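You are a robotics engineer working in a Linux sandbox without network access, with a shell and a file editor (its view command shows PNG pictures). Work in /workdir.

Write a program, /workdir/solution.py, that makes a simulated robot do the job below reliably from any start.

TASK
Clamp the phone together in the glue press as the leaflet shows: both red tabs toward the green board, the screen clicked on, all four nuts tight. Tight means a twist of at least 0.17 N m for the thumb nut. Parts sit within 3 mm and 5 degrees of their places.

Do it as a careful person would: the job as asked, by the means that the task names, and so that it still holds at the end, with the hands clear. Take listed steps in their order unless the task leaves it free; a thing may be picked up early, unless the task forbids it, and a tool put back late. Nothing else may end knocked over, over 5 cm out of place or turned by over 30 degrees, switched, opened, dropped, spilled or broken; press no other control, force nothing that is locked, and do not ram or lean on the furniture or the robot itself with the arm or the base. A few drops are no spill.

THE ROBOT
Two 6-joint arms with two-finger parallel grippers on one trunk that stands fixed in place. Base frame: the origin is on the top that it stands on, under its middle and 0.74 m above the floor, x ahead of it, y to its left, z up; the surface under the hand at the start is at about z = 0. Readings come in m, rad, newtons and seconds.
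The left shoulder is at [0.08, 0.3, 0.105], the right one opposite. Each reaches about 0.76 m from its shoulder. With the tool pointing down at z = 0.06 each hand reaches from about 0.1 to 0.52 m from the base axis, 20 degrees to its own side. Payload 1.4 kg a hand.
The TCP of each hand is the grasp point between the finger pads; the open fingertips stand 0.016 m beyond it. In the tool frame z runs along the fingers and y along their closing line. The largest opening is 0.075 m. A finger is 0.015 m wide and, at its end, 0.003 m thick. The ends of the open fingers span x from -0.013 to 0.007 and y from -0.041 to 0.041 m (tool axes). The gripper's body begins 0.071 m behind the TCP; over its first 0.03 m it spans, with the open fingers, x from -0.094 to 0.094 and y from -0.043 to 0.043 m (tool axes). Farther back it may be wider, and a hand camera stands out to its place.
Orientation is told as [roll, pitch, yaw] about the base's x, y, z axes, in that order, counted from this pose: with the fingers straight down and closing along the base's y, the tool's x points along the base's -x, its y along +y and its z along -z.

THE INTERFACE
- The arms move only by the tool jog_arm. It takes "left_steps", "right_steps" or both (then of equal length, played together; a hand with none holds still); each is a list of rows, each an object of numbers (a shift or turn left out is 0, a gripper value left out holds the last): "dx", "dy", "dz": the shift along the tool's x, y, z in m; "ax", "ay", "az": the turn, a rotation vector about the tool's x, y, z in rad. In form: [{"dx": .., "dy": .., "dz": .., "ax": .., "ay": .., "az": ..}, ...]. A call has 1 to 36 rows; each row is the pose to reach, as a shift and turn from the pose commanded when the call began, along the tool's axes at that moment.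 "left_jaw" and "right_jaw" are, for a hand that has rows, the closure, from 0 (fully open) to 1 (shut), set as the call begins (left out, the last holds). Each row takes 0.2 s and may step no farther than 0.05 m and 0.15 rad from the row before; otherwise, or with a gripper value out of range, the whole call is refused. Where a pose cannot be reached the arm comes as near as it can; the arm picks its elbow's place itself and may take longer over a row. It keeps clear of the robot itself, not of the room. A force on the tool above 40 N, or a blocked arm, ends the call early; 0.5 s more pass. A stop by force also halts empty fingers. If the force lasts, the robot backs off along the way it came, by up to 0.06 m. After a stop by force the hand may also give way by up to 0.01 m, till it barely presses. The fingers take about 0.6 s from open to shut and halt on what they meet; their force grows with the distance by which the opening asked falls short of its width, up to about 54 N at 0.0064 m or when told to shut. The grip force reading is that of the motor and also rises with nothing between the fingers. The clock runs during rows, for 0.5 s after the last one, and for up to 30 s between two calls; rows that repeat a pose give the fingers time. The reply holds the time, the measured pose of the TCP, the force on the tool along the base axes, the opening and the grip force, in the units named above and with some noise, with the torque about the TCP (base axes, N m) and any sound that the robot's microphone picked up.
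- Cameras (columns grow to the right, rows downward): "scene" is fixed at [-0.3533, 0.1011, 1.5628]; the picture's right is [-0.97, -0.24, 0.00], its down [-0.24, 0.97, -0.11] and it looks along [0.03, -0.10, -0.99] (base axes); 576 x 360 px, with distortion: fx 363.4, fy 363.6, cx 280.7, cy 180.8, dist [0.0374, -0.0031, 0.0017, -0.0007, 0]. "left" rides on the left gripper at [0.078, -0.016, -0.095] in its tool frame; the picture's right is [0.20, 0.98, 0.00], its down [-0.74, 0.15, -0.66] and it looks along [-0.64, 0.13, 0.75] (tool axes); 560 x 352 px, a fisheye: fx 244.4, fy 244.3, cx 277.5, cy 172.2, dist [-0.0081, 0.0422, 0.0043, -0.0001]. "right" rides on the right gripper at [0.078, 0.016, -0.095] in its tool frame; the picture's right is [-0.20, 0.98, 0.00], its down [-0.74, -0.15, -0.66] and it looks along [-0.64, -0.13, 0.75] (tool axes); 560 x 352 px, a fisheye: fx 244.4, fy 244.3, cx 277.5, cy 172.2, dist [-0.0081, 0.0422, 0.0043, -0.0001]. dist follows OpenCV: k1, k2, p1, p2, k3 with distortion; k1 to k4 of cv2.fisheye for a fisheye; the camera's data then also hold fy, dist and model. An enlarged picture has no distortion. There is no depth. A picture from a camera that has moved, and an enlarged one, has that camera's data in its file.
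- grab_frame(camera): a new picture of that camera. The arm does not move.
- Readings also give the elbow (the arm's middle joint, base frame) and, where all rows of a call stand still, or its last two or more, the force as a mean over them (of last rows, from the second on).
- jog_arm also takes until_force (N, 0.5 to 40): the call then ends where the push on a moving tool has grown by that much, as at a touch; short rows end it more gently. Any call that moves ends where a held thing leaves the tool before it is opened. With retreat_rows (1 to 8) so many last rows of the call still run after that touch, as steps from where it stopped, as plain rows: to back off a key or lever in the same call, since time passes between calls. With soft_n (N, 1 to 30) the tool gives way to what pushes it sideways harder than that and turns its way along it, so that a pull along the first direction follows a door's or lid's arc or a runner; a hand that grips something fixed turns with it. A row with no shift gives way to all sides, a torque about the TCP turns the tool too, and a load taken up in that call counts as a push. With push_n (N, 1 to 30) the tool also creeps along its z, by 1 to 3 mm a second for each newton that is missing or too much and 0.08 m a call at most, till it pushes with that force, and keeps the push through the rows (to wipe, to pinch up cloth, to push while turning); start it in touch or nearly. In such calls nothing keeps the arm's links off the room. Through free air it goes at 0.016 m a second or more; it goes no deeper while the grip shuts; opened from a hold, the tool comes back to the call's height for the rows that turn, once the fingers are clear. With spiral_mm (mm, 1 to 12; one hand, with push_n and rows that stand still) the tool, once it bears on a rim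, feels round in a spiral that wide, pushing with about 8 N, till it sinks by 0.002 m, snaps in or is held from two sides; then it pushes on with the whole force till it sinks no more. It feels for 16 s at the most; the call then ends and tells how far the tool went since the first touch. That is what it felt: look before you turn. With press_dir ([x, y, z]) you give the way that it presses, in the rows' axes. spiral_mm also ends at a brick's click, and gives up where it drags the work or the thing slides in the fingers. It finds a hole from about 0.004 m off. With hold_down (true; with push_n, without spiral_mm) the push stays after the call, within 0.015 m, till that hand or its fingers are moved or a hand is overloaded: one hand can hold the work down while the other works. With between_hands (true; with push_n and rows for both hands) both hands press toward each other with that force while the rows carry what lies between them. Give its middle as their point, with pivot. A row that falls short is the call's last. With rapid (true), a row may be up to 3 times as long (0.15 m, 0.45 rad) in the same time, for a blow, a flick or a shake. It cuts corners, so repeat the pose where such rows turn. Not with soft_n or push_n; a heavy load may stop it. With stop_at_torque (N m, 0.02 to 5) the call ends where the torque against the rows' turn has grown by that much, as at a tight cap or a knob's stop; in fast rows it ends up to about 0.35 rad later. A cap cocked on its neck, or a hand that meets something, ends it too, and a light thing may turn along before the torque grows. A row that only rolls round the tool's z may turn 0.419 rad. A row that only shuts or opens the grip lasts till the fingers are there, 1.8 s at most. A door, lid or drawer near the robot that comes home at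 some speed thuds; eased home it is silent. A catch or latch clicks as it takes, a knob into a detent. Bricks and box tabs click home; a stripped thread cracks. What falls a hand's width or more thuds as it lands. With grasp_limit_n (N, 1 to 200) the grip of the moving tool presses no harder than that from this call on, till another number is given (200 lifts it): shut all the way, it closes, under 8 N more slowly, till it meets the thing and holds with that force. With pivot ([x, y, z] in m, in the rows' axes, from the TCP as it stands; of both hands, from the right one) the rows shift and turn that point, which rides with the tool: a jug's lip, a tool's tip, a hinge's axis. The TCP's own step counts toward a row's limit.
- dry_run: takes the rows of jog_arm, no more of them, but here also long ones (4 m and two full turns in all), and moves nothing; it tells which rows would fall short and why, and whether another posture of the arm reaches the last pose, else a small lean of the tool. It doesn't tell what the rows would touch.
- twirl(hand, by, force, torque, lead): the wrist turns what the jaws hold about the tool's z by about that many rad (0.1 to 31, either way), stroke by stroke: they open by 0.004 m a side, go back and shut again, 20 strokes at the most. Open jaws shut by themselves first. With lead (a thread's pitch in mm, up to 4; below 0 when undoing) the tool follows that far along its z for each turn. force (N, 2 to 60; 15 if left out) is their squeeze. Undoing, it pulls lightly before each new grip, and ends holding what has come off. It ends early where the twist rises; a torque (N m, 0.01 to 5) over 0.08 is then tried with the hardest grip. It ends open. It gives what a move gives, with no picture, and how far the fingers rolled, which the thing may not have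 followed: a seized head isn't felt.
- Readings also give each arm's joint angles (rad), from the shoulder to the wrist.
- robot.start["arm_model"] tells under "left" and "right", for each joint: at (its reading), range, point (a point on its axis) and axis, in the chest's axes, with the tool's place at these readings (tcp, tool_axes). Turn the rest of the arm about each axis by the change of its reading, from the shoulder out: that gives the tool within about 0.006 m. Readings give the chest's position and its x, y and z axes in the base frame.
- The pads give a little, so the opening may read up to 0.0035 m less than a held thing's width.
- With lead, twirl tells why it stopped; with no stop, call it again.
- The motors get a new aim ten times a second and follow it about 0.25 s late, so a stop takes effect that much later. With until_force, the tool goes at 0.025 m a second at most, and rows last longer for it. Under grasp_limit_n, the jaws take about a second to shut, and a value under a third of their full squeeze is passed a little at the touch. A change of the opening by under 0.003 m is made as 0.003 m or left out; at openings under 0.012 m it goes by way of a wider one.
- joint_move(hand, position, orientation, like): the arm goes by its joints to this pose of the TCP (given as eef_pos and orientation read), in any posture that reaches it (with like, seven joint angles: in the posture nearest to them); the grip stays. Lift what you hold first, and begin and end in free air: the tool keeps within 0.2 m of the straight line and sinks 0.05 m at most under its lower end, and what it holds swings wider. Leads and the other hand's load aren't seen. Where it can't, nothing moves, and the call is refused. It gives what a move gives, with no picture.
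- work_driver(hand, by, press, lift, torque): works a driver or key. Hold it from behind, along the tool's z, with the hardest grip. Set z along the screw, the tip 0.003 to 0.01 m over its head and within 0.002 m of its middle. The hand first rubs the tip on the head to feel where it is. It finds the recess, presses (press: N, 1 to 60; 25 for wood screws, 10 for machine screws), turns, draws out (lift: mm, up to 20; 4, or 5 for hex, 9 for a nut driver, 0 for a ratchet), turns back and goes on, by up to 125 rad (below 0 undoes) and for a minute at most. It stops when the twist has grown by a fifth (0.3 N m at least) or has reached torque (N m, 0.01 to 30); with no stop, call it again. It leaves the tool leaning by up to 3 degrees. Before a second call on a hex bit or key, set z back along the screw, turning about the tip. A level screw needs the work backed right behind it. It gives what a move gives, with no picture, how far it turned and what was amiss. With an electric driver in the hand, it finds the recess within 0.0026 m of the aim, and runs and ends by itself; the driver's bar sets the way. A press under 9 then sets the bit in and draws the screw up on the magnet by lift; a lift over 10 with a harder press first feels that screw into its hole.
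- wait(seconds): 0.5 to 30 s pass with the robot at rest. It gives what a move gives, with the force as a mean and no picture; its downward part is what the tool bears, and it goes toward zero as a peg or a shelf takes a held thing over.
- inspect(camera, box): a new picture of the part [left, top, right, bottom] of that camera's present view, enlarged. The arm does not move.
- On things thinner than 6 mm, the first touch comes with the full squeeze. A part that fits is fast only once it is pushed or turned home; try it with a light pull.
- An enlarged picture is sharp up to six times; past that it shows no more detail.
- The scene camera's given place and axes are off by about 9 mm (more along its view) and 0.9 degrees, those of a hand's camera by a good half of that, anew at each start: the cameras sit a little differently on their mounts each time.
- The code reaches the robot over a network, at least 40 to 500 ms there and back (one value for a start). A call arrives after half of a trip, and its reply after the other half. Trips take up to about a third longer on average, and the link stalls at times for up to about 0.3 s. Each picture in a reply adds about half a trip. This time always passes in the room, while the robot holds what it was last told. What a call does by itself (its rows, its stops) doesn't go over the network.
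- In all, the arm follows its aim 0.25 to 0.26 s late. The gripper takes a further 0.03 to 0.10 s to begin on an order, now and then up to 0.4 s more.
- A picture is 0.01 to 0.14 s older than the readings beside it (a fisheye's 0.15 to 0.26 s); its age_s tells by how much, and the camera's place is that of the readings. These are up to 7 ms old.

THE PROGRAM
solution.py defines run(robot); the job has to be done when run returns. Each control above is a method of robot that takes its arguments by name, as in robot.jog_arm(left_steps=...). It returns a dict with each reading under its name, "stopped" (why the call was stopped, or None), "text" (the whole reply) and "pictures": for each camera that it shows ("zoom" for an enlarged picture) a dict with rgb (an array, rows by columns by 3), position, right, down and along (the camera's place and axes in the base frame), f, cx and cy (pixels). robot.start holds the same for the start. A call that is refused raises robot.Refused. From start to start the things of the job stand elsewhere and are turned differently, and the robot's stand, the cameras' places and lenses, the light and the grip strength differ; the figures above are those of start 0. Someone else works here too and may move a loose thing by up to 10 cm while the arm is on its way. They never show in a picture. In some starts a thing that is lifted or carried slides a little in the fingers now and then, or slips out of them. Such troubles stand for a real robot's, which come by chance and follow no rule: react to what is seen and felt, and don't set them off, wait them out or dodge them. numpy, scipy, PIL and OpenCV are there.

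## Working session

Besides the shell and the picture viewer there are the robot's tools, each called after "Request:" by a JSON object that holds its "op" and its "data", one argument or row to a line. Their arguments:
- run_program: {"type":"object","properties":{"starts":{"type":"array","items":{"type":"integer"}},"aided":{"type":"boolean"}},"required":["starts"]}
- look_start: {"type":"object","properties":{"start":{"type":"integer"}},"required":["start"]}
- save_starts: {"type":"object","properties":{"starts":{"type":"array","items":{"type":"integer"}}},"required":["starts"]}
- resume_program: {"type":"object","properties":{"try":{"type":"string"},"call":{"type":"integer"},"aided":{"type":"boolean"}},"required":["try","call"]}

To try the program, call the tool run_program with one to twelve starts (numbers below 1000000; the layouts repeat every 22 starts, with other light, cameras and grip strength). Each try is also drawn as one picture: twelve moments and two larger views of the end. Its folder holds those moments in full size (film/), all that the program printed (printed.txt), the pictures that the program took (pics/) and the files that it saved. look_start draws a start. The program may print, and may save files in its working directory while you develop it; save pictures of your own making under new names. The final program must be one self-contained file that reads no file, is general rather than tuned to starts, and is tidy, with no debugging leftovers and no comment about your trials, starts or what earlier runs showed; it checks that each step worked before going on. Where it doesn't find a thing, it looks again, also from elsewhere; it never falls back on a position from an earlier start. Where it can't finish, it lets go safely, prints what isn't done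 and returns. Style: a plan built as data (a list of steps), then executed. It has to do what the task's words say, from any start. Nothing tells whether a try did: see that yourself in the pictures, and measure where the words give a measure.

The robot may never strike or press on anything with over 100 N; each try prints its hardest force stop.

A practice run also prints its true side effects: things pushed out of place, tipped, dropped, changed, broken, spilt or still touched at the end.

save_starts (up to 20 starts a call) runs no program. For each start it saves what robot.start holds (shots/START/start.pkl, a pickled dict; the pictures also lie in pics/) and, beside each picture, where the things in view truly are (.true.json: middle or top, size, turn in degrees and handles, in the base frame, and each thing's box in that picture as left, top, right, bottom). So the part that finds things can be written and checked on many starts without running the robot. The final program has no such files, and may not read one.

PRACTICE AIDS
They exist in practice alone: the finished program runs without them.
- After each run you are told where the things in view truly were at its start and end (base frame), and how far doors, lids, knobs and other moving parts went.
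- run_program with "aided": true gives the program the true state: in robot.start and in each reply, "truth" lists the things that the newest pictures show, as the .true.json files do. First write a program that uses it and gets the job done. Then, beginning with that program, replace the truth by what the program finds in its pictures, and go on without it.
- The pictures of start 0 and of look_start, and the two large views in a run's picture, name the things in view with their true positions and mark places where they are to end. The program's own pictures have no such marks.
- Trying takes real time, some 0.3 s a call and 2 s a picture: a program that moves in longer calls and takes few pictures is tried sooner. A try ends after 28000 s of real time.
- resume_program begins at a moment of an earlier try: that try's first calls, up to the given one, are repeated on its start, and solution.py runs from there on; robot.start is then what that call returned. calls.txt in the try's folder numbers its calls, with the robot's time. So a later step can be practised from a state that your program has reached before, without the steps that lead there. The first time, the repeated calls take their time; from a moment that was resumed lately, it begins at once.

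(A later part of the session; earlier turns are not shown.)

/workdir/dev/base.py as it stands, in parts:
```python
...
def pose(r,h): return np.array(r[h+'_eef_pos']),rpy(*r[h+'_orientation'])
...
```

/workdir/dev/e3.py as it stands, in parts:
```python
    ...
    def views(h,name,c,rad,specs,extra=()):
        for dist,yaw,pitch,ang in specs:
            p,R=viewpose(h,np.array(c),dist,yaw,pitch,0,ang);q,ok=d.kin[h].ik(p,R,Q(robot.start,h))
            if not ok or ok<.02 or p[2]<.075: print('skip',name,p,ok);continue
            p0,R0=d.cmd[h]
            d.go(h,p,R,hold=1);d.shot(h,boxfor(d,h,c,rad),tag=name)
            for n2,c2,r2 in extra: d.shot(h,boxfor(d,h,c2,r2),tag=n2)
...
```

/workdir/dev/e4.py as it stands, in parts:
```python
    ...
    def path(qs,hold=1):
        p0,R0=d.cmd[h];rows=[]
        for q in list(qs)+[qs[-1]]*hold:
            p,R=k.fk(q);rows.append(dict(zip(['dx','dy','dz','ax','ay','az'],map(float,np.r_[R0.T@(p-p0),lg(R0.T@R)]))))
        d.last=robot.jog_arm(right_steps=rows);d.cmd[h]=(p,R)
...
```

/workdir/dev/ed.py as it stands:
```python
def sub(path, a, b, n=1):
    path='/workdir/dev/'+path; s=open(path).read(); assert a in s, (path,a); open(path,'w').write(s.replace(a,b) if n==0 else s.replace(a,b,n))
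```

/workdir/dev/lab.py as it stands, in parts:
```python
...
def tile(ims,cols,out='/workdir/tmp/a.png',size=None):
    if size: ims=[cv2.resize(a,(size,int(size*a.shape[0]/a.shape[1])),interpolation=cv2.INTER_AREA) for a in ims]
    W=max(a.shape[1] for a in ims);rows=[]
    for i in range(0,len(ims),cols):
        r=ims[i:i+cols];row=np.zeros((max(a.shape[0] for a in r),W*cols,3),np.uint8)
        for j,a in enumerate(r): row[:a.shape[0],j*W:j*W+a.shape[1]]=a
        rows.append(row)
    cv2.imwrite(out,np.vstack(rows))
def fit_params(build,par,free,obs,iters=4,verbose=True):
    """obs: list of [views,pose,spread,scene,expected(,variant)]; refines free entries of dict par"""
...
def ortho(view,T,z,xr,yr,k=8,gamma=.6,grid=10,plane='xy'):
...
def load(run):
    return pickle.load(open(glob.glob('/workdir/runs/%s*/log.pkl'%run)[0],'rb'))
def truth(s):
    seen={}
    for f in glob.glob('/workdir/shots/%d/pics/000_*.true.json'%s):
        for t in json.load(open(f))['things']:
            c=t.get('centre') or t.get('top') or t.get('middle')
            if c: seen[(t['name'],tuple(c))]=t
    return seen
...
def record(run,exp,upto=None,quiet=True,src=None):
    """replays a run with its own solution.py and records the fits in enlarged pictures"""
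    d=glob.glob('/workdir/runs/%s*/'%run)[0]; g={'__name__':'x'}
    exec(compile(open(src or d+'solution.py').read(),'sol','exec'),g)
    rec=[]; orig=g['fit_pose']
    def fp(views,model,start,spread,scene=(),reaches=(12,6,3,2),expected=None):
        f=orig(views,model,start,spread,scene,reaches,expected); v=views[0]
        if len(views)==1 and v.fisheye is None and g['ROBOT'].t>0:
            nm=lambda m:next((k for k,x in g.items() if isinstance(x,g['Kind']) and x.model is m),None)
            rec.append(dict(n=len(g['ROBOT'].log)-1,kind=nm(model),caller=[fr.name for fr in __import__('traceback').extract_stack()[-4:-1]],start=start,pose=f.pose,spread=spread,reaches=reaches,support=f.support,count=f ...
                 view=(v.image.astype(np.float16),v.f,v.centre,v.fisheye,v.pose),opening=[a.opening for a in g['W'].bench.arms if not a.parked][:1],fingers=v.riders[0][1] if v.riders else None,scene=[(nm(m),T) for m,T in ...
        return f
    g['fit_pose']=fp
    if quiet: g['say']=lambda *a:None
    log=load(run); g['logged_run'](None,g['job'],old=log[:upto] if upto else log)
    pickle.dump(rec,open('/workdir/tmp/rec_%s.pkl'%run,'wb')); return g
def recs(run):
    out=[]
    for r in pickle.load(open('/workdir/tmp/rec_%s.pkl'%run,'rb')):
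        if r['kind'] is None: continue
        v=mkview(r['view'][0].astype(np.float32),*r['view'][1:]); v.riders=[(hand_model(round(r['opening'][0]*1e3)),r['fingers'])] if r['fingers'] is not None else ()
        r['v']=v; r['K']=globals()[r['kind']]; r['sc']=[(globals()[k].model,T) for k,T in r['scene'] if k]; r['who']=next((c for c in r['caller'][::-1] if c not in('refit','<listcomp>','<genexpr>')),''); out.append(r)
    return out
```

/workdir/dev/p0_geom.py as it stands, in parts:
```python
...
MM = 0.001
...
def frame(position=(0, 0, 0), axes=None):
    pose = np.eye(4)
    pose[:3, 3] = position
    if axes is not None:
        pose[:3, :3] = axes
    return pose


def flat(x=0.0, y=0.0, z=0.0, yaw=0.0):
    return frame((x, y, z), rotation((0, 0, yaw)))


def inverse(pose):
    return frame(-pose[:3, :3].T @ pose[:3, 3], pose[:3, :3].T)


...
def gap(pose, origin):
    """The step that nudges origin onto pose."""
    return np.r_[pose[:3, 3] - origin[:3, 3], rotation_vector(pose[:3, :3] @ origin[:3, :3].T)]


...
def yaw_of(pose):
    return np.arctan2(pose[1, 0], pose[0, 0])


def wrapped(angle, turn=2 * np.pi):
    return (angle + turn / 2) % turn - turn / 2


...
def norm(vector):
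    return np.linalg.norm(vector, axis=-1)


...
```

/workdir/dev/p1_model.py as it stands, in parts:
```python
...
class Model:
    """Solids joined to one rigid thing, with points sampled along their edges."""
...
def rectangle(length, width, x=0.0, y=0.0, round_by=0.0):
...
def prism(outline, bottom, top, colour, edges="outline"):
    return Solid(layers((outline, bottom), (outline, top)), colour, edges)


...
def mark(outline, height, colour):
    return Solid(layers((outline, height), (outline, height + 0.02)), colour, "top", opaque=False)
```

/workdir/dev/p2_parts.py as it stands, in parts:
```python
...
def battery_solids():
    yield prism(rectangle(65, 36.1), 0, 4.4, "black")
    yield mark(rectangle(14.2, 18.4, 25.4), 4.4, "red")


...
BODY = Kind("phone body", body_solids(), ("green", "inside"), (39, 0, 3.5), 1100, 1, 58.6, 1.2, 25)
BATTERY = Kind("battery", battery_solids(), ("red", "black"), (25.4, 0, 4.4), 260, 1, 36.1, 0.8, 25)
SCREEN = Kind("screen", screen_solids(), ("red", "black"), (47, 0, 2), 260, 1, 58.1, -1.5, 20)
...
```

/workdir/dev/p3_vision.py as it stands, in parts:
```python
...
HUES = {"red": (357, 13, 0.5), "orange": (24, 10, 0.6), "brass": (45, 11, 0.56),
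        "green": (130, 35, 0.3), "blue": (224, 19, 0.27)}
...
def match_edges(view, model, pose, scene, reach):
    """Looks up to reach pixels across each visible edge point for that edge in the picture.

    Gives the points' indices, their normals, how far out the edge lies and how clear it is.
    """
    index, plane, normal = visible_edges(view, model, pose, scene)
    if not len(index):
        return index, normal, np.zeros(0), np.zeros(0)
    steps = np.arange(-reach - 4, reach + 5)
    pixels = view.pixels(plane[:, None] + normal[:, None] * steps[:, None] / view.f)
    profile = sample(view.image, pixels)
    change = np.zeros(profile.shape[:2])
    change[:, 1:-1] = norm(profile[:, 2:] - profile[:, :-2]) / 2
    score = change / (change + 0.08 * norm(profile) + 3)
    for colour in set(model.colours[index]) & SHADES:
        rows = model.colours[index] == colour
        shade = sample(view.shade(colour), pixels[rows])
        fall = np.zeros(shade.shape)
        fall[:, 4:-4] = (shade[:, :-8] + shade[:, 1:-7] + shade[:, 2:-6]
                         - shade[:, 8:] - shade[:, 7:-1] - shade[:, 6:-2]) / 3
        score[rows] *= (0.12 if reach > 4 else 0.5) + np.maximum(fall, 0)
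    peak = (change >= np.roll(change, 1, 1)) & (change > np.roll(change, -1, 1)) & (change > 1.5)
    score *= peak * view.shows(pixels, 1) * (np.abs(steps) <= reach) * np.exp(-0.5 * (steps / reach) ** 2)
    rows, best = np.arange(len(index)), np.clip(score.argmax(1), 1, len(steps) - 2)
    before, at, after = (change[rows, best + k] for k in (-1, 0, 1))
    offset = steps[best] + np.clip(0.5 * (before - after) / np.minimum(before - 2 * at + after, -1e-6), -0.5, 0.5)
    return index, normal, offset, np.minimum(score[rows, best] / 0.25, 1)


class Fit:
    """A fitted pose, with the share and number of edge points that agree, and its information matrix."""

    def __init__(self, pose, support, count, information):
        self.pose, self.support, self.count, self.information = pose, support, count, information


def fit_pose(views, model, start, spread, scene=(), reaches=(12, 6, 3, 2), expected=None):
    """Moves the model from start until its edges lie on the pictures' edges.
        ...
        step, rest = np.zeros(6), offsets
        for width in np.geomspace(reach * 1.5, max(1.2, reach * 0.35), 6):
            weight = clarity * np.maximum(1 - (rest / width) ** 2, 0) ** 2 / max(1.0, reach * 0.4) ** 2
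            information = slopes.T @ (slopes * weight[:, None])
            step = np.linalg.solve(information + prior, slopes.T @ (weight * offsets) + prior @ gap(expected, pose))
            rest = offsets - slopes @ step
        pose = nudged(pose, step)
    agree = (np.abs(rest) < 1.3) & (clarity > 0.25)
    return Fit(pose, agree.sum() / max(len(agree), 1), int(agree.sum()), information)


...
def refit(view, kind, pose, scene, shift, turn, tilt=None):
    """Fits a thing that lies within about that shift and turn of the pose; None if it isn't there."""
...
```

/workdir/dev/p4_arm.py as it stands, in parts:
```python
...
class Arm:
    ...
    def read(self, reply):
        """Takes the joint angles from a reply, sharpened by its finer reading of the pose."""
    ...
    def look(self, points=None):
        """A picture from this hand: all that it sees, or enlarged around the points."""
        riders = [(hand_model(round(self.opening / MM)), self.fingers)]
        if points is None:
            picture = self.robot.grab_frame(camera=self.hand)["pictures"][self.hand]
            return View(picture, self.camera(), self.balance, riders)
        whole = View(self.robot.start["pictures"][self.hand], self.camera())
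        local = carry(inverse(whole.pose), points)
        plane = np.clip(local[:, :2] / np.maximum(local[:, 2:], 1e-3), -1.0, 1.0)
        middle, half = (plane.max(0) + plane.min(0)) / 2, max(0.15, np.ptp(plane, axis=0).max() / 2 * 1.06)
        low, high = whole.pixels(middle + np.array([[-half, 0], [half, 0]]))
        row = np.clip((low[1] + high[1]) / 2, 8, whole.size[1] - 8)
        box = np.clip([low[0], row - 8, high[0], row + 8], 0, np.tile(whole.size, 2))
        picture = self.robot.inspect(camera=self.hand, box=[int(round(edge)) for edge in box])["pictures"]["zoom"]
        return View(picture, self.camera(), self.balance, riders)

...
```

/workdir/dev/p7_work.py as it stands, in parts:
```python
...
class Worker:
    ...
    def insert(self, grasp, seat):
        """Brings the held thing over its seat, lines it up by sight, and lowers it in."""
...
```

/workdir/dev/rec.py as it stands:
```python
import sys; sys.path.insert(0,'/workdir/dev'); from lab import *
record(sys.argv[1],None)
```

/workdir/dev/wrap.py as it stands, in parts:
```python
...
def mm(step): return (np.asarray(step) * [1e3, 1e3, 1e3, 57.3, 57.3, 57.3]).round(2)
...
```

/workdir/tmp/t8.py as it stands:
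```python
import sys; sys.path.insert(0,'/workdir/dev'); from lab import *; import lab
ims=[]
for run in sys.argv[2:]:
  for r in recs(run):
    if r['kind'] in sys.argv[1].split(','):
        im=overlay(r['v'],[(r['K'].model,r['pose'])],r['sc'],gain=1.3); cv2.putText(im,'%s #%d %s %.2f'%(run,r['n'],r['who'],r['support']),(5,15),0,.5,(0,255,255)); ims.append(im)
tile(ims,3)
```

View /workdir/tmp/a.png

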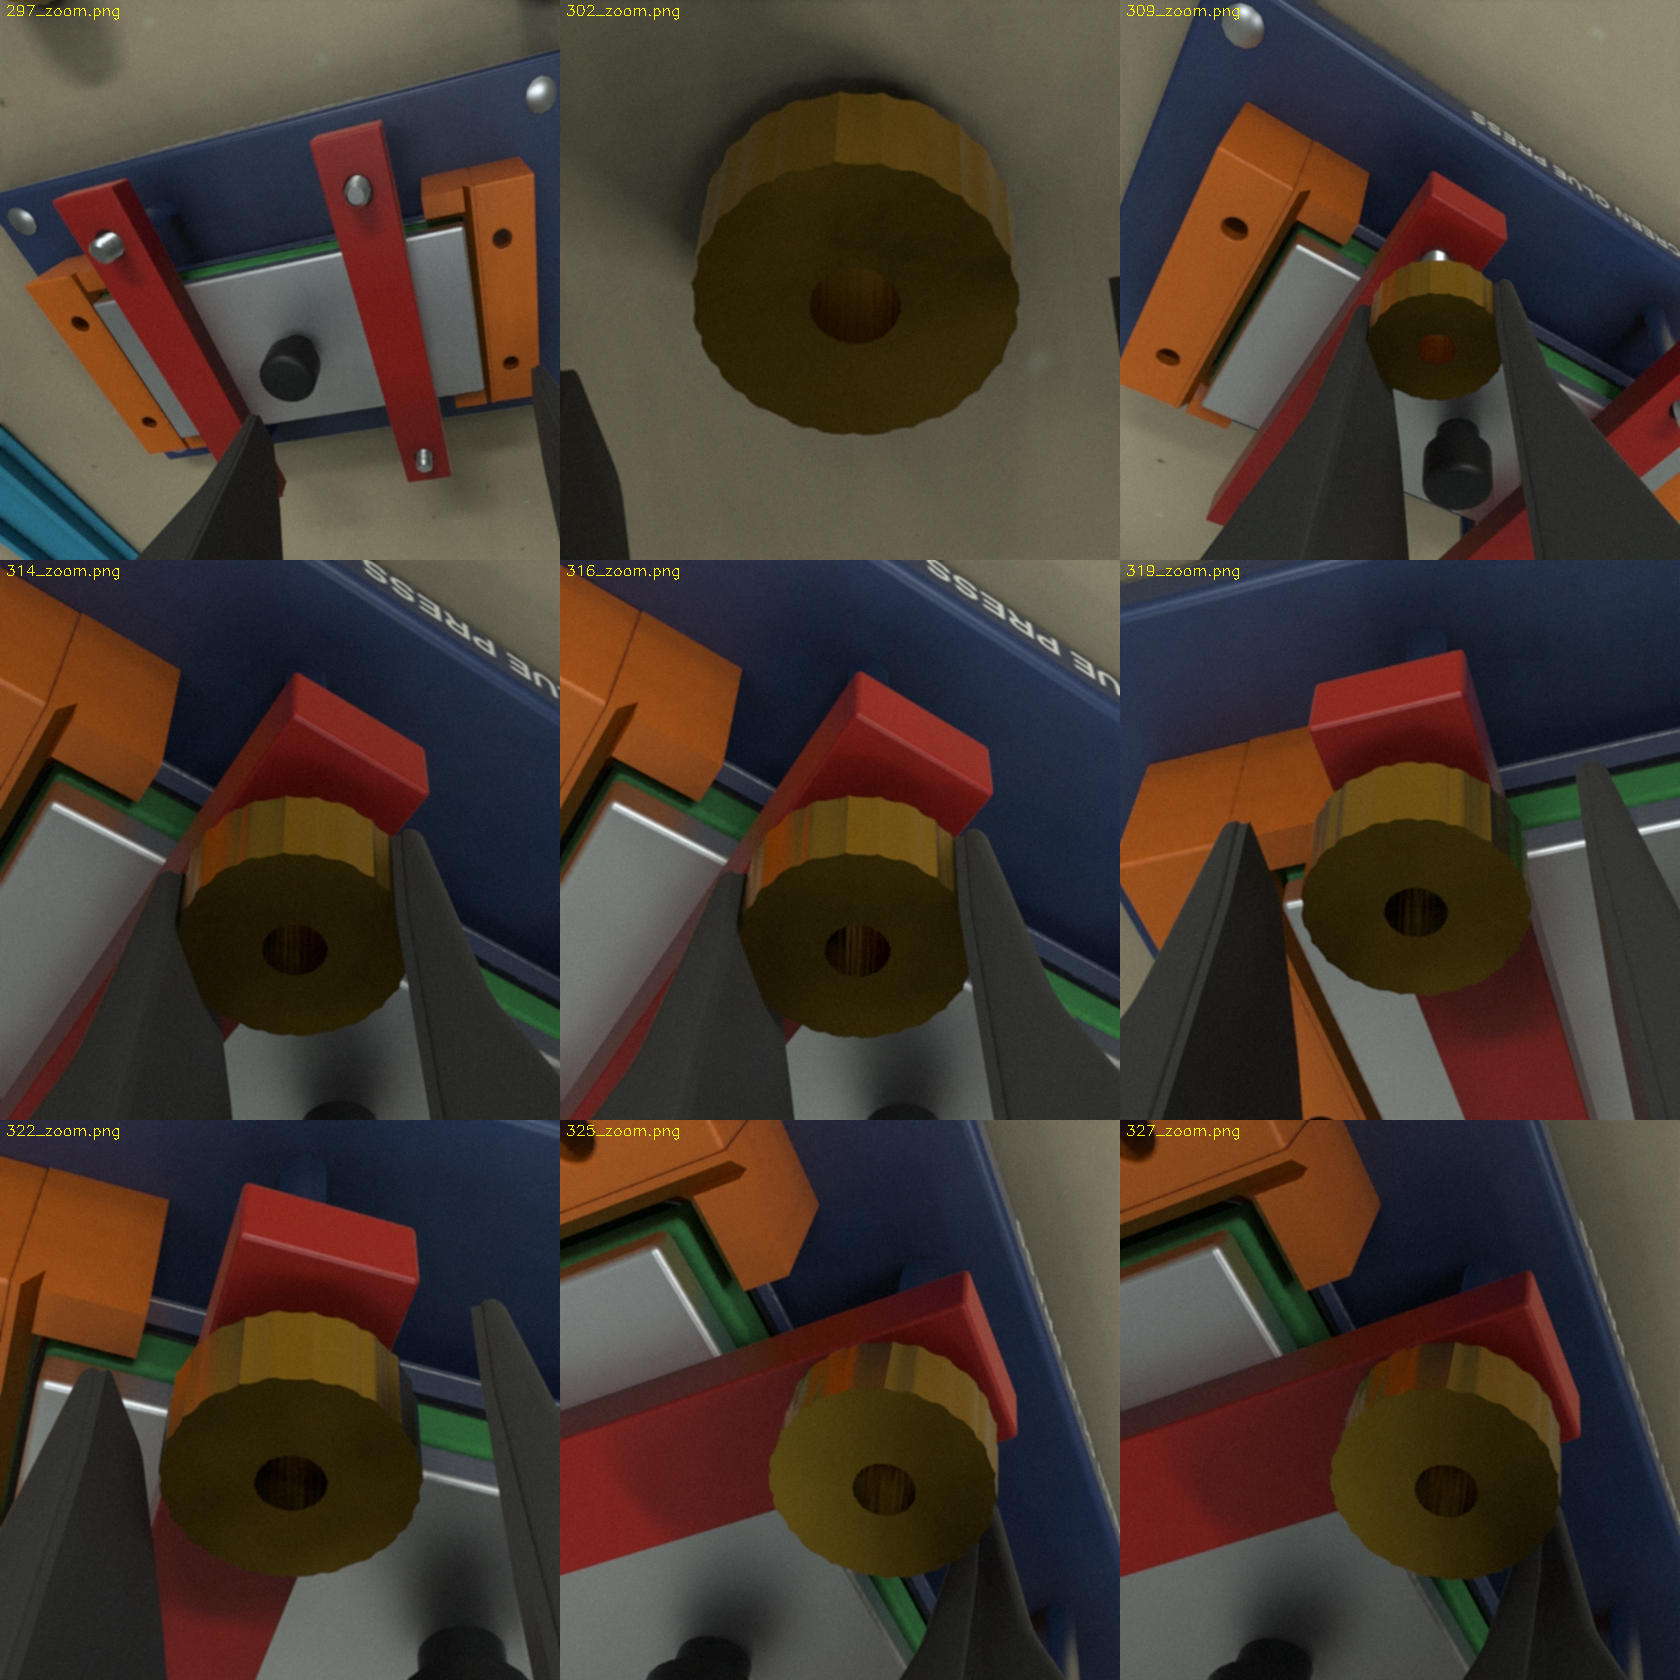

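```bash
cd /workdir && python - <<'EOF'
import sys; sys.path.insert(0,'dev'); from lab import *
ims=[]
for run in ('010_start0','010_start12'):
    R=recs(run)
    b=[r for r in R if r['kind']=='BODY']
    for r in (b[0],): ims.append(ortho(r['v'],r['pose'],3.0,(-64,64),(-32,32),k=6,gamma=.4))
    r=[r for r in R if r['kind']=='BATTERY'][-1]
    f=refit(r['v'],BODY,[T for m,T in r['sc'] if m is BODY.model][0],[],2*MM,.02)
    print(run,mm(gap(inverse(f.pose)@r['pose'],np.eye(4))),f.support)
    ims.append(ortho(r['v'],f.pose,5.7,(-64,64),(-32,32),k=6,gamma=.4))
tile(ims,2)
EOF
```

```text
010_start0 [-10.89  -0.1    1.45  -0.58  -0.24   0.43] 0.9926739926739927
010_start12 [-10.    -0.33   2.72  -0.09  -0.85   0.1 ] 0.9908424908424909
```

View /workdir/tmp/a.png

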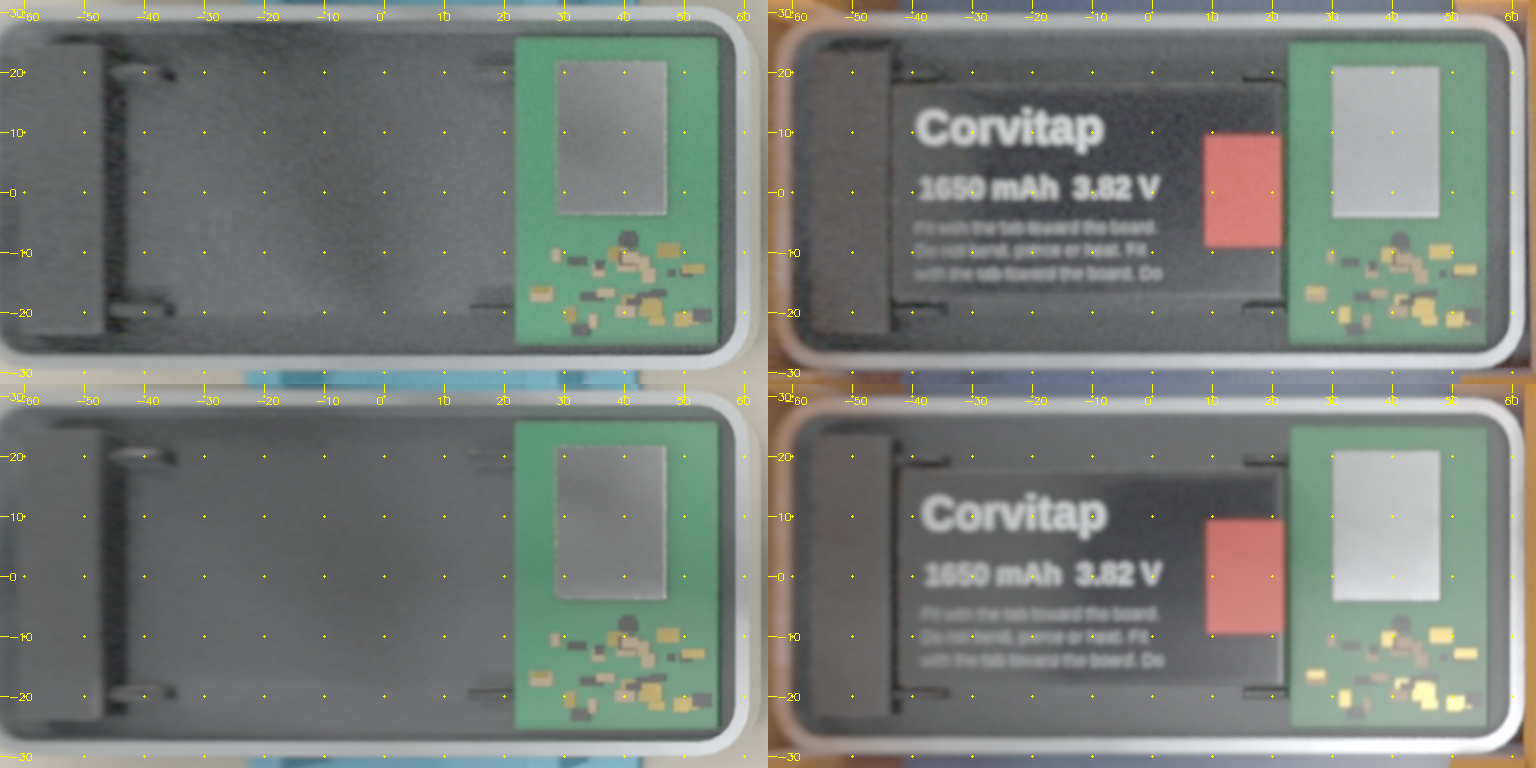

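```bash
cd /workdir && python - <<'EOF'
import sys; sys.path.insert(0,'dev'); from lab import *
import collections
S=collections.defaultdict(set)
for s in range(6):
    for (n,c),t in truth(s).items():
        if n in NAMES or 'press' in n: S[n].add(tuple(t.get('size',())))
for n in S: print(n,sorted(S[n])[:6])
R=recs('010_start0')+recs('010_start12')
def bat(p): return Model([prism(rectangle(p['L'],36),0,p['H'],'black'),mark(rectangle(p['tl'],p['tw'],p['L']/2-p['tl']/2+p['e']),p['H']+p['z'],'red')],1.0)
obs=[[[r['v']],r['pose'],[.003]*3+[.02]*3,r['sc'],r['pose']] for r in R if r['kind']=='BATTERY' and r['who']=='take']
print(len(obs))
fit_params(bat,dict(L=65,H=4.4,tl=14,tw=18.4,e=0,z=0),['L','H','tl','tw','e'],obs,6)
def scr(p): return Model([prism(rectangle(p['L'],58,round_by=p['r']),0,p['H'],'black'),mark(rectangle(p['tl'],p['tw'],p['x']),p['H']+.1,'red')],1.0)
obs=[[[r['v']],r['pose'],[.003]*3+[.02]*3,r['sc'],r['pose']] for r in R if r['kind']=='SCREEN' and r['who']!='check_seat']
fit_params(scr,dict(L=124,H=1.9,r=7.6,tl=14.4,tw=18.4,x=47),['L','H','r','tl','tw','x'],obs,6)
EOF
```

```text
end stop [(0.032, 0.076, 0.026)]
open phone body [(0.124, 0.058, 0.006)]
slim battery [(0.065, 0.036, 0.004)]
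press pad [(0.122, 0.057, 0.008)]
pressure plate [(0.123, 0.058, 0.026)]
clamp bar [(0.018, 0.12, 0.01)]
replacement screen [(0.124, 0.058, 0.002)]
thumb nut [(0.024, 0.024, 0.014)]
4
med 0.251 L=65.20(0.10) H=5.38(0.13) tl=13.02(0.07) tw=18.40(0.03) e=0.21(0.05)
med 0.191 L=65.00(0.10) H=6.38(0.12) tl=12.63(0.03) tw=18.40(0.03) e=0.32(0.04)
med 0.150 L=123.31(0.18) H=1.81(0.17) r=7.56(0.10) tl=14.33(0.05) tw=18.31(0.05) x=46.74(0.07)
med 0.114 L=123.12(0.18) H=2.21(0.17) r=7.48(0.10) tl=14.31(0.05) tw=18.30(0.05) x=46.74(0.08)
```

```bash
cd /workdir && python - <<'EOF'
import re
s=open('dev/lab.py').read()
s=s.replace("""    log=load(run); g['logged_run'](None,g['job'],old=log[:upto] if upto else log)
""","""    log=load(run); init=g['Logged'].__init__
    g['Logged'].__init__=lambda s,robot,old=None,upto_=None:init(s,None,log[:upto] if upto else log,None)
    g['checkpoint']=lambda *a:None; g['run'](None)
""")
open('dev/lab.py','w').write(s)
EOF
(python dev/rec.py 011_start0 | tail -1 & python dev/rec.py 012_start0 | tail -1; wait); python tmp/t8.py BAR,NUT 011_start0 012_start0; python - <<'EOF'
import sys; sys.path.insert(0,'/workdir/dev'); from lab import *
log=load('011_start0'); print({k:v for k,v in log[167][2].items() if not k.startswith(('left','right','chest','text'))})
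EOF
```

```text
#283 twirl the jaws are shut, and hold nothing fingers rolled: 0.0 | strokes: 0 | stopped: the jaws are shut, and hold nothing
x.Trouble: the clamp bar does not sit in its place
{'stopped': None, 't': 417.5, 'heard': 'snap', 'pictures': {}}
```

View /workdir/tmp/a.png

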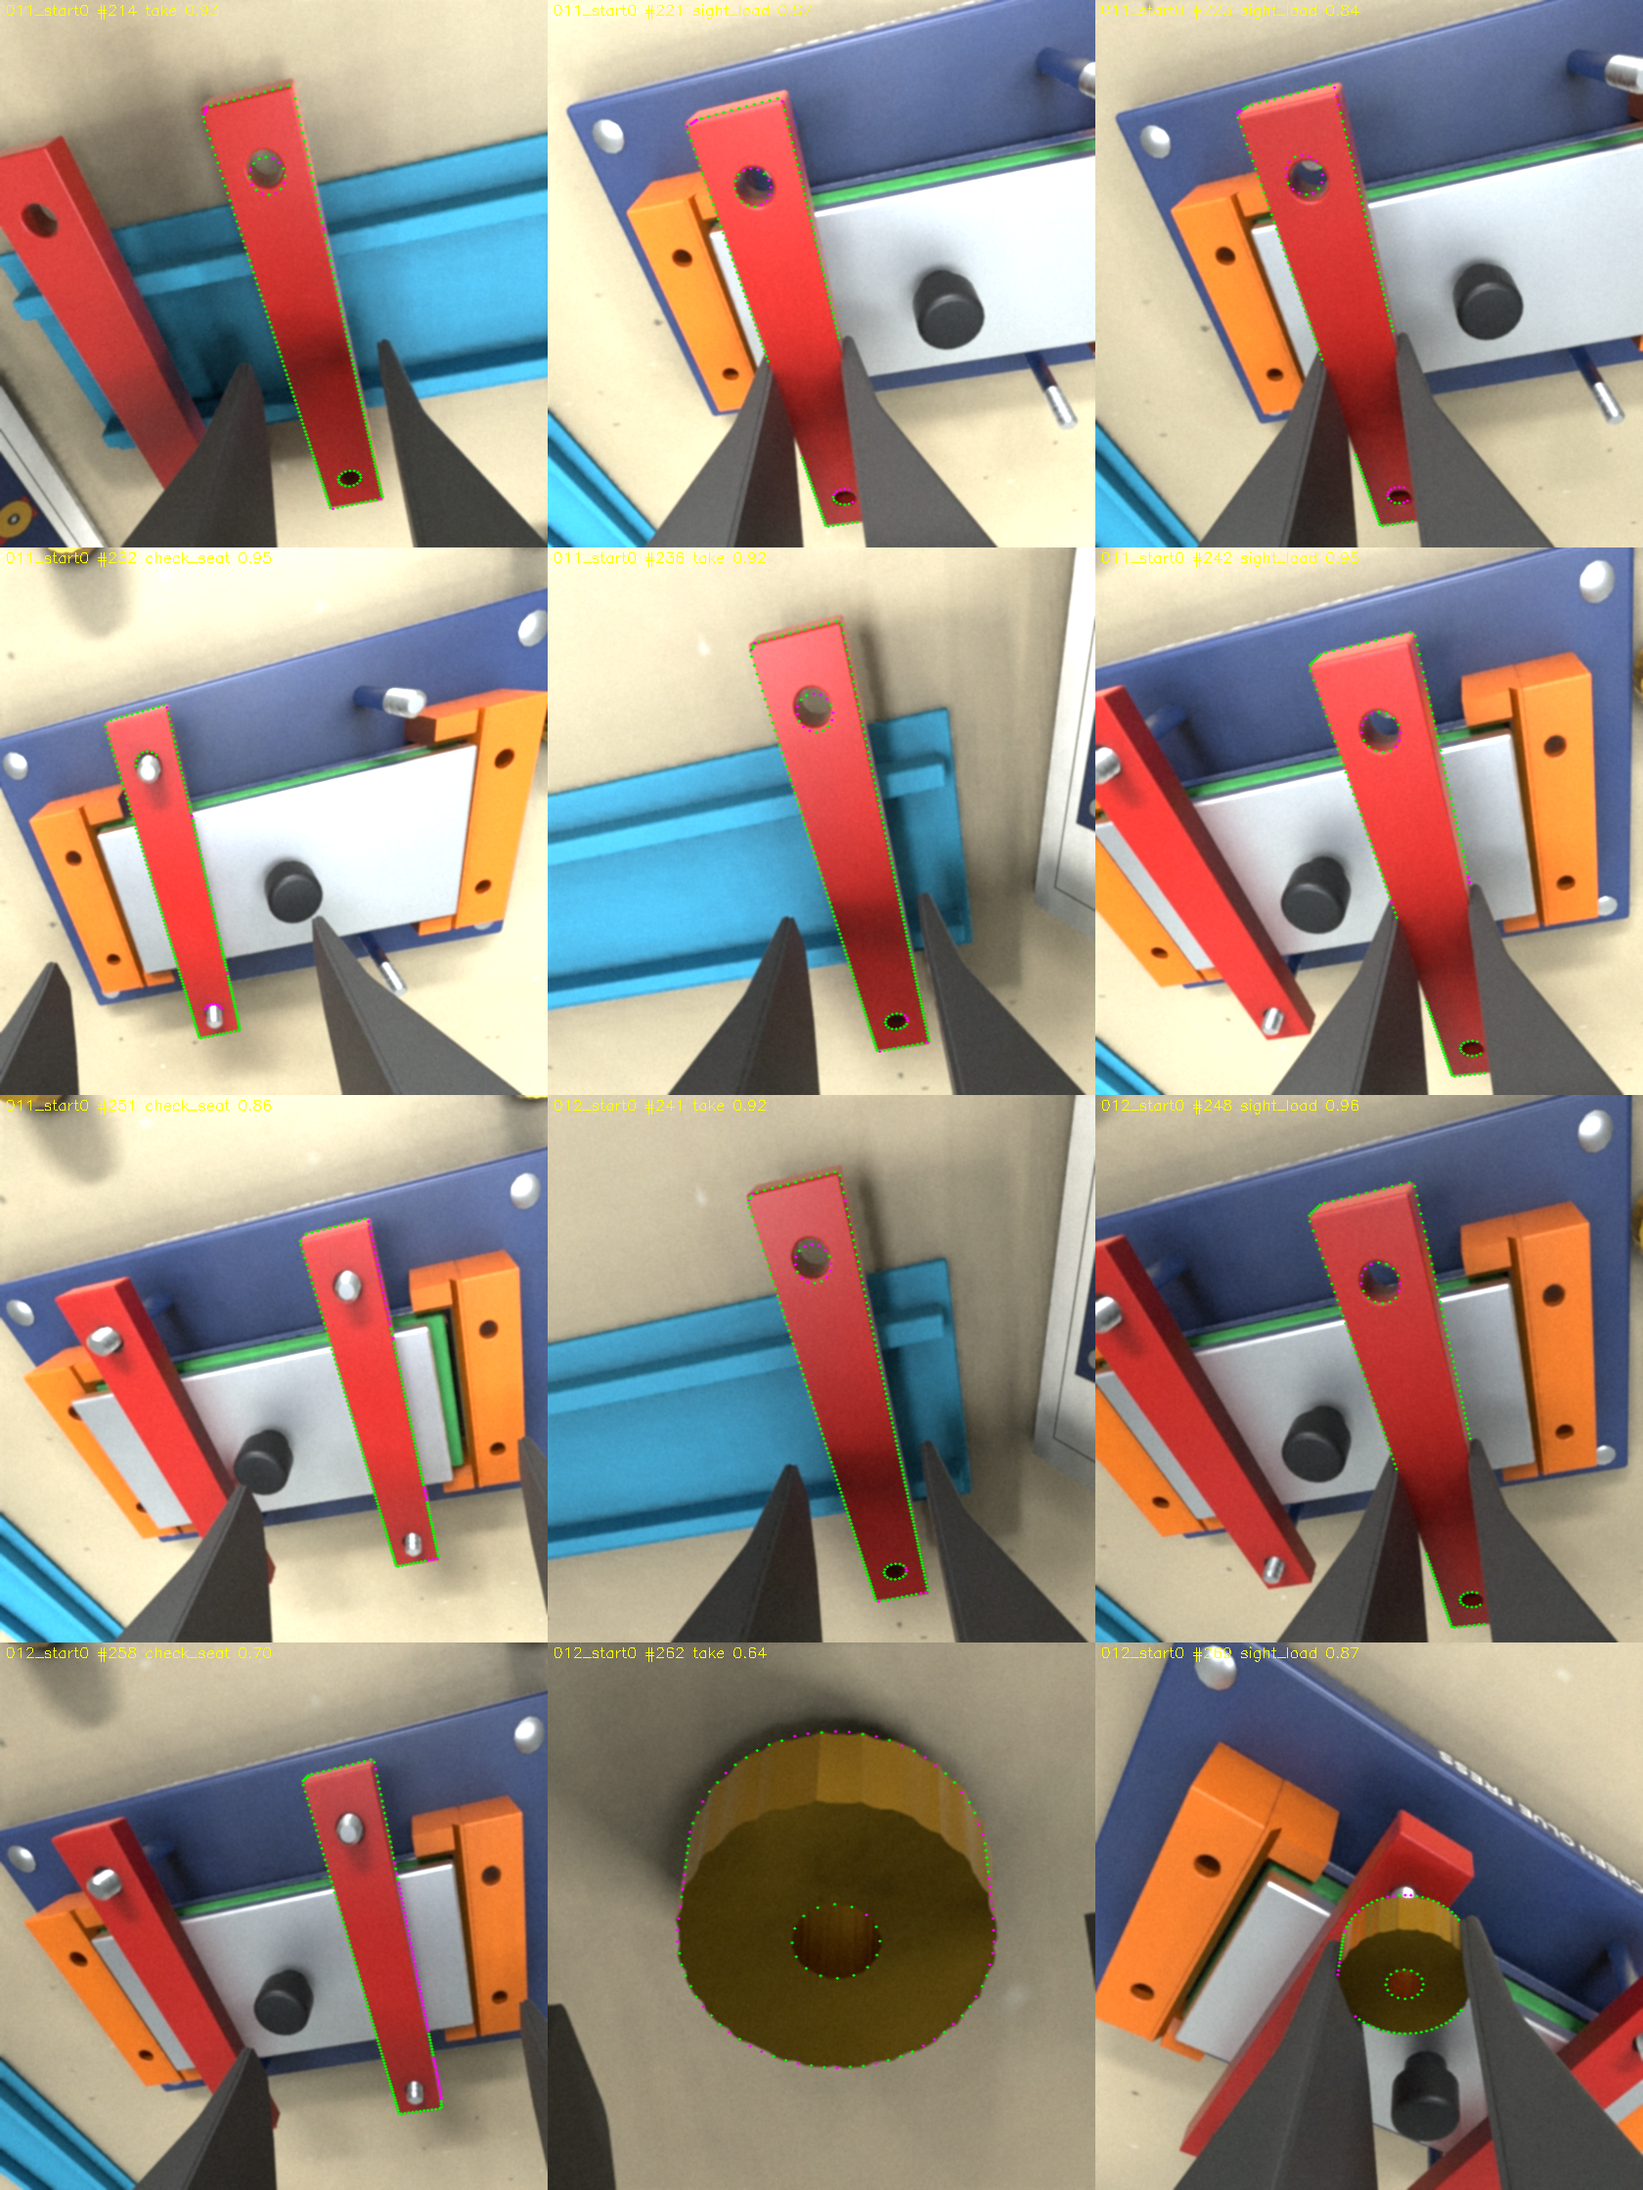

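```bash
cd /workdir/dev && python - <<'EOF'
from ed import sub
sub('p3_vision.py', "(0.12 if reach > 4 else 0.5) + np.maximum(fall, 0)", "(0.12 if reach > 4 else 0.25 if colour in HUES else 0.5) + np.maximum(fall, 0)")
sub('p3_vision.py', '''    """A fitted pose, with the share and number of edge points that agree, and its information matrix."""

    def __init__(self, pose, support, count, information):
        self.pose, self.support, self.count, self.information = pose, support, count, information
''', '''    """A fitted pose: the share and number of edge points that agree, their weight, and its information matrix."""

    def __init__(self, pose, support, count, weight, information):
        self.pose, self.support, self.count, self.weight, self.information = pose, support, count, weight, information
''')
sub('p3_vision.py', '''    return Fit(pose, agree.sum() / max(len(agree), 1), int(agree.sum()), information)
''', '''    strain = gap(pose, expected)
    weight = np.sum(agree * clarity * (1 - 0.3 * rest ** 2)) - 0.5 * strain @ prior @ strain
    return Fit(pose, agree.sum() / max(len(agree), 1), int(agree.sum()), weight, information)


def fit_closely(views, model, pose, spread, scene, far=4 * MM):
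    """The best of several fits that begin at the pose and around it, and find edges up to far from it."""
    camera = views[0].pose
    reach = int(np.clip(far * views[0].f / norm(pose[:3, 3] - camera[:3, 3]), 10, 45))
    shifts = np.vstack([np.zeros(3), np.eye(3), -np.eye(3)]) * [0.5 * far, 0.5 * far, far] @ camera[:3, :3].T
    fits = [fit_pose(views, model, frame(shift) @ pose, spread, scene, (*first, 8, 5, 3, 2), pose)
            for shift, first in [(shifts[0], (reach, reach, reach // 2))] + [(shift, (reach // 2,)) for shift in shifts]]
    return max(fits, key=lambda fit: fit.weight)
''')
sub('p4_arm.py', "max(0.15, np.ptp", "max(0.3, np.ptp")
sub('p2_parts.py', "mark(rectangle(14.2, 18.4, 25.4), 4.4", "mark(rectangle(13, 18.4, 26.1), 4.5")
sub('p2_parts.py', "prism(rectangle(65, 36.1), 0, 4.4", "prism(rectangle(65, 36), 0, 4.5")
sub('p2_parts.py', "(25.4, 0, 4.4), 260", "(26.1, 0, 4.5), 240")
sub('p0_geom.py', '''def wrapped(''', '''def levelled(pose):
    return flat(*pose[:3, 3], yaw_of(pose))


def wrapped(''')
EOF
cd .. && cat > tmp/t10.py <<'EOF'
import sys; sys.path.insert(0,'/workdir/dev'); from lab import *; import lab
out=[]
for run in sys.argv[2:]:
  for r in recs(run):
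    if r['kind'] in sys.argv[1].split(',') and r['who']!='find_fingers':
        t=time.time(); K=r['K']; st=r['start']; sp=r['spread']
        if r['who']=='take': st=levelled(st); sp=[.003]*3+[.015,.015,.04 if K.symmetry else .001]
        if r['who']=='check_seat': sp=[.002]*3+[.01,.01,.03]
        f=fit_closely([r['v']],K.model,st,sp,r['sc'])
        print(run[4:],r['n'],r['kind'],r['who'][:5],'%.2f %d -> %.2f %d'%(r['support'],r['count'],f.support,f.count),mm(gap(r['pose'],st)).round(1),mm(gap(f.pose,st)).round(1),'%.1fs'%(time.time()-t))
        r['pose']=f.pose; out.append(r)
pickle.dump([(r['kind'],r['who'],r['n'],r['pose']) for r in out],open('/workdir/tmp/t10.pkl','wb'))
EOF
python tmp/t10.py STOP,BAR,NUT,BATTERY,PAD,PLATE,SCREEN 010_start0 010_start12 011_start0 012_start0
```

```text
start0 36 STOP take 0.72 146 -> 0.92 187 [ 1.1  0.9 -4.8  1.9  3.5  0.9] [ 0.9 -3.3  0.7 -0.2 -0.2 -0.2] 0.3s
start0 43 STOP sight 0.91 134 -> 0.91 134 [-3.4  0.2  6.5  1.3  2.4 -0.1] [-3.4  0.2  6.5  1.2  2.4 -0.1] 0.4s
start0 45 STOP sight 0.95 143 -> 0.95 143 [-0.1  0.1  0.2  0.3  0.4 -0.1] [-0.1  0.1  0.2  0.3  0.4 -0.1] 0.3s
start0 54 STOP check 0.86 168 -> 0.94 204 [-0.5 -1.3 -0.2 -3.   0.   0.4] [-0.5  0.2 -0.1  0.4  0.2  0.5] 0.4s
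start0 58 STOP take 0.81 167 -> 0.83 170 [ 1.3 -0.8  1.4 -0.3 -1.   0.2] [ 1.3 -0.8  1.5 -0.3 -0.9  0.2] 0.4s
start0 65 STOP sight 0.88 122 -> 0.88 123 [ 0.4 -0.2  1.  -0.6  0.1 -0.2] [ 0.4 -0.2  1.  -0.6  0.1 -0.2] 0.4s
start0 73 STOP check 0.86 193 -> 0.87 195 [-0.2 -1.1 -0.5 -3.  -0.3 -0.2] [-0.1 -1.1 -0.6 -2.6 -0.2 -0.3] 0.4s
start0 97 BATTERY take 0.76 136 -> 0.77 138 [-0.6 -0.2  2.3  1.3 -0.6 -0.2] [-0.6 -0.3  2.5  1.  -0.4 -0.3] 0.2s
start0 110 BATTERY take 0.93 168 -> 0.96 172 [ 0.2 -0.7  0.9 -0.3  0.3 -0.1] [ 0.3 -0.7  1.1 -0.3 -0.1 -0.2] 0.3s
start0 117 BATTERY sight 0.84 57 -> 0.80 53 [0.  0.4 1.6 1.4 0.1 0.2] [0.  0.5 1.5 1.3 0.1 0.2] 0.3s
start0 125 BATTERY check 0.81 34 -> 1.00 40 [ 1.4 -0.2  0.  -0.2  0.1  0. ] [ 1.6  0.1 -1.5 -0.2 -0.  -0.1] 0.2s
start0 129 SCREEN take 0.98 259 -> 0.98 259 [ 0.2 -1.1  2.   0.6 -0.3  0. ] [ 0.2 -1.1  2.   0.6 -0.3  0. ] 0.3s
start0 136 SCREEN sight 0.96 188 -> 0.97 190 [ 0.1 -1.1 -0.3 -0.1  0.  -0.3] [ 0.1 -1.1 -0.3 -0.1  0.  -0.3] 0.3s
start0 145 SCREEN check 0.96 184 -> 0.97 185 [ 0.6 -0.6  0.7 -0.1 -0.1 -0.4] [ 0.6 -0.6  0.7 -0.1 -0.  -0.4] 0.2s
start12 36 STOP take 0.94 172 -> 0.95 174 [-1.9  0.6 -0.   0.4  0.1  0.4] [-1.9  0.6 -0.   0.4  0.   0.4] 0.2s
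start12 43 STOP sight 0.96 137 -> 0.96 143 [ 1.  -0.1  1.8  0.3  0.2 -0. ] [ 1.  -0.2  1.8 -0.2  0.2 -0.1] 0.2s
start12 50 STOP check 1.00 223 -> 1.00 223 [-0.2 -0.   0.1  0.1 -0.1 -0.5] [-0.3 -0.   0.2  0.1 -0.1 -0.5] 0.2s
start12 54 STOP take 0.89 193 -> 0.92 200 [-1.6 -0.2  0.8  0.3  0.9  0.2] [-1.4 -0.4  1.   0.  -0.3  0.1] 0.2s
start12 60 STOP sight 0.78 98 -> 0.89 123 [-1.1  0.1  0.6 -0.1  0.2 -0.1] [-1.4 -0.1  0.8 -1.   0.2 -0.4] 0.2s
start12 69 STOP check 1.00 219 -> 1.00 219 [-0.6  0.2  0.4 -0.3  0.4 -0. ] [-0.5  0.2  0.4 -0.3  0.4 -0. ] 0.2s
start12 93 BATTERY take 0.93 168 -> 0.92 166 [-0.1  0.4  0.8  0.3  0.3  0.1] [-0.2  0.3  1.   0.3  0.6  0.2] 0.1s
start12 110 BATTERY take 0.91 164 -> 0.92 166 [-0.3 -0.9  0.1 -0.   0.6  0.1] [-0.2 -0.9  0.2 -0.1  0.3  0.1] 0.2s
start12 117 BATTERY sight 0.83 57 -> 1.00 67 [ 0.2 -0.2  0.8 -0.1  0.2  0.1] [ 0.3 -0.   0.4  0.   0.2  0.1] 0.2s
start12 124 BATTERY check 0.71 30 -> 1.00 40 [-0.4 -0.9  1.2 -0.6 -0.3  0.1] [-0.3 -0.4 -0.4 -0.3 -0.1  0.1] 0.3s
start12 129 SCREEN take 0.98 258 -> 0.98 258 [-0.4  0.  -0.1  0.2 -0.   0.1] [-0.4  0.  -0.1  0.2 -0.   0.1] 0.3s
start12 136 SCREEN sight 0.98 198 -> 0.99 199 [ 0.  -0.5  0.5 -0.1  0.   0.1] [ 0.  -0.5  0.5 -0.1 -0.   0.1] 0.4s
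start12 145 SCREEN check 0.99 221 -> 1.00 222 [ 0.   0.4  1.4 -0.5 -0.1 -0. ] [ 0.   0.4  1.4 -0.4 -0.  -0. ] 0.3s
start0 171 SCREEN check 0.95 211 -> 0.95 211 [ 1.  -1.9 -0.4  0.2  0.  -0.4] [ 1.  -1.9 -0.4  0.2  0.  -0.4] 0.4s
start0 176 PAD take 1.00 241 -> 1.00 241 [-0.7  1.3 -0.1 -0.4  0.1  0.3] [-0.7  1.3 -0.1 -0.4  0.1  0.3] 0.2s
start0 183 PAD sight 0.96 182 -> 0.96 182 [ 0.2  0.8 -0.9  1.3  0.7  0.2] [ 0.2  0.8 -0.9  1.3  0.7  0.2] 0.4s
start0 191 PAD check 1.00 218 -> 1.00 218 [-1.5 -0.2  0.3 -0.2 -0.7 -0.4] [-1.5 -0.2  0.4 -0.2 -0.5 -0.4] 0.4s
start0 195 PLATE take 1.00 248 -> 1.00 248 [-0.4  0.4 -0.2  0.3 -0.2  0. ] [-0.4  0.4 -0.2  0.3 -0.2  0. ] 0.3s
start0 202 PLATE sight 0.98 188 -> 0.98 188 [ 0.1 -1.3  1.2 -0.3  0.1  0.2] [ 0.1 -1.3  1.2 -0.3  0.1  0.2] 0.3s
start0 210 PLATE check 0.96 273 -> 0.98 277 [-0.6  0.  -0.8  0.2 -0.6  0.1] [-0.6  0.1 -0.8  0.2 -0.5  0.1] 0.4s
start0 214 BAR take 0.93 211 -> 0.92 208 [ 0.4  1.3  1.3 -0.5 -4.8 -0.1] [ 0.4  1.6  0.3  0.3 -2.9 -0. ] 0.2s
start0 221 BAR sight 0.87 128 -> 0.89 131 [-0.4 -1.3 -2.8 -1.  -3.4  0.9] [-1.4 -0.1  0.8  0.1 -0.1 -0.1] 0.3s
start0 223 BAR sight 0.84 125 -> 0.88 130 [-1.1  0.1  0.3 -0.  -0.6  0.1] [-0.  -0.  -0.1 -0.1 -0.1 -0. ] 0.2s
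start0 232 BAR check 0.95 192 -> 0.96 195 [-0.5 -1.  -1.  -2.7 -0.6  0.3] [-0.5 -0.9 -1.3 -1.3 -0.8  0.3] 0.2s
start0 236 BAR take 0.92 209 -> 0.93 210 [0.3 0.9 2.  0.1 4.3 0. ] [ 0.3  0.7  1.3 -0.4  3.   0.1] 0.1s
start0 242 BAR sight 0.95 142 -> 0.95 142 [-1.   0.2  0.1  0.9 -0.1  0. ] [-1.   0.2  0.   1.  -0.2  0. ] 0.2s
start0 251 BAR check 0.86 162 -> 0.72 141 [ 0.3 -1.6  0.4 -5.2  0.7 -0.1] [ 0.4 -0.9  0.1 -0.1 -0.   0. ] 0.2s
start0 241 BAR take 0.92 208 -> 0.93 211 [-0.1  0.4  2.2 -0.   4.3 -0. ] [-0.1  0.2  1.7 -0.4  3.2  0. ] 0.1s
start0 248 BAR sight 0.96 145 -> 0.97 146 [-0.2  0.1  1.2  0.8  0.  -0. ] [-0.2  0.1  1.2  0.8  0.  -0. ] 0.2s
start0 258 BAR check 0.70 136 -> 0.71 138 [ 0.3 -0.4 -0.8  0.   0.1  0. ] [ 0.3 -0.4 -0.8  0.1  0.2  0. ] 0.2s
start0 262 NUT take 0.64 69 -> 0.65 70 [ 0.3 -1.6  2.4  1.4 -0.1  0. ] [ 0.2 -1.6  2.3  1.1 -0.2 -0. ] 0.1s
start0 269 NUT sight 0.87 67 -> 0.84 65 [-0.4 -0.5  0.7 -0.4 -0.2  0. ] [-0.2 -0.4  0.5 -0.2 -0.4 -0. ] 0.1s
```

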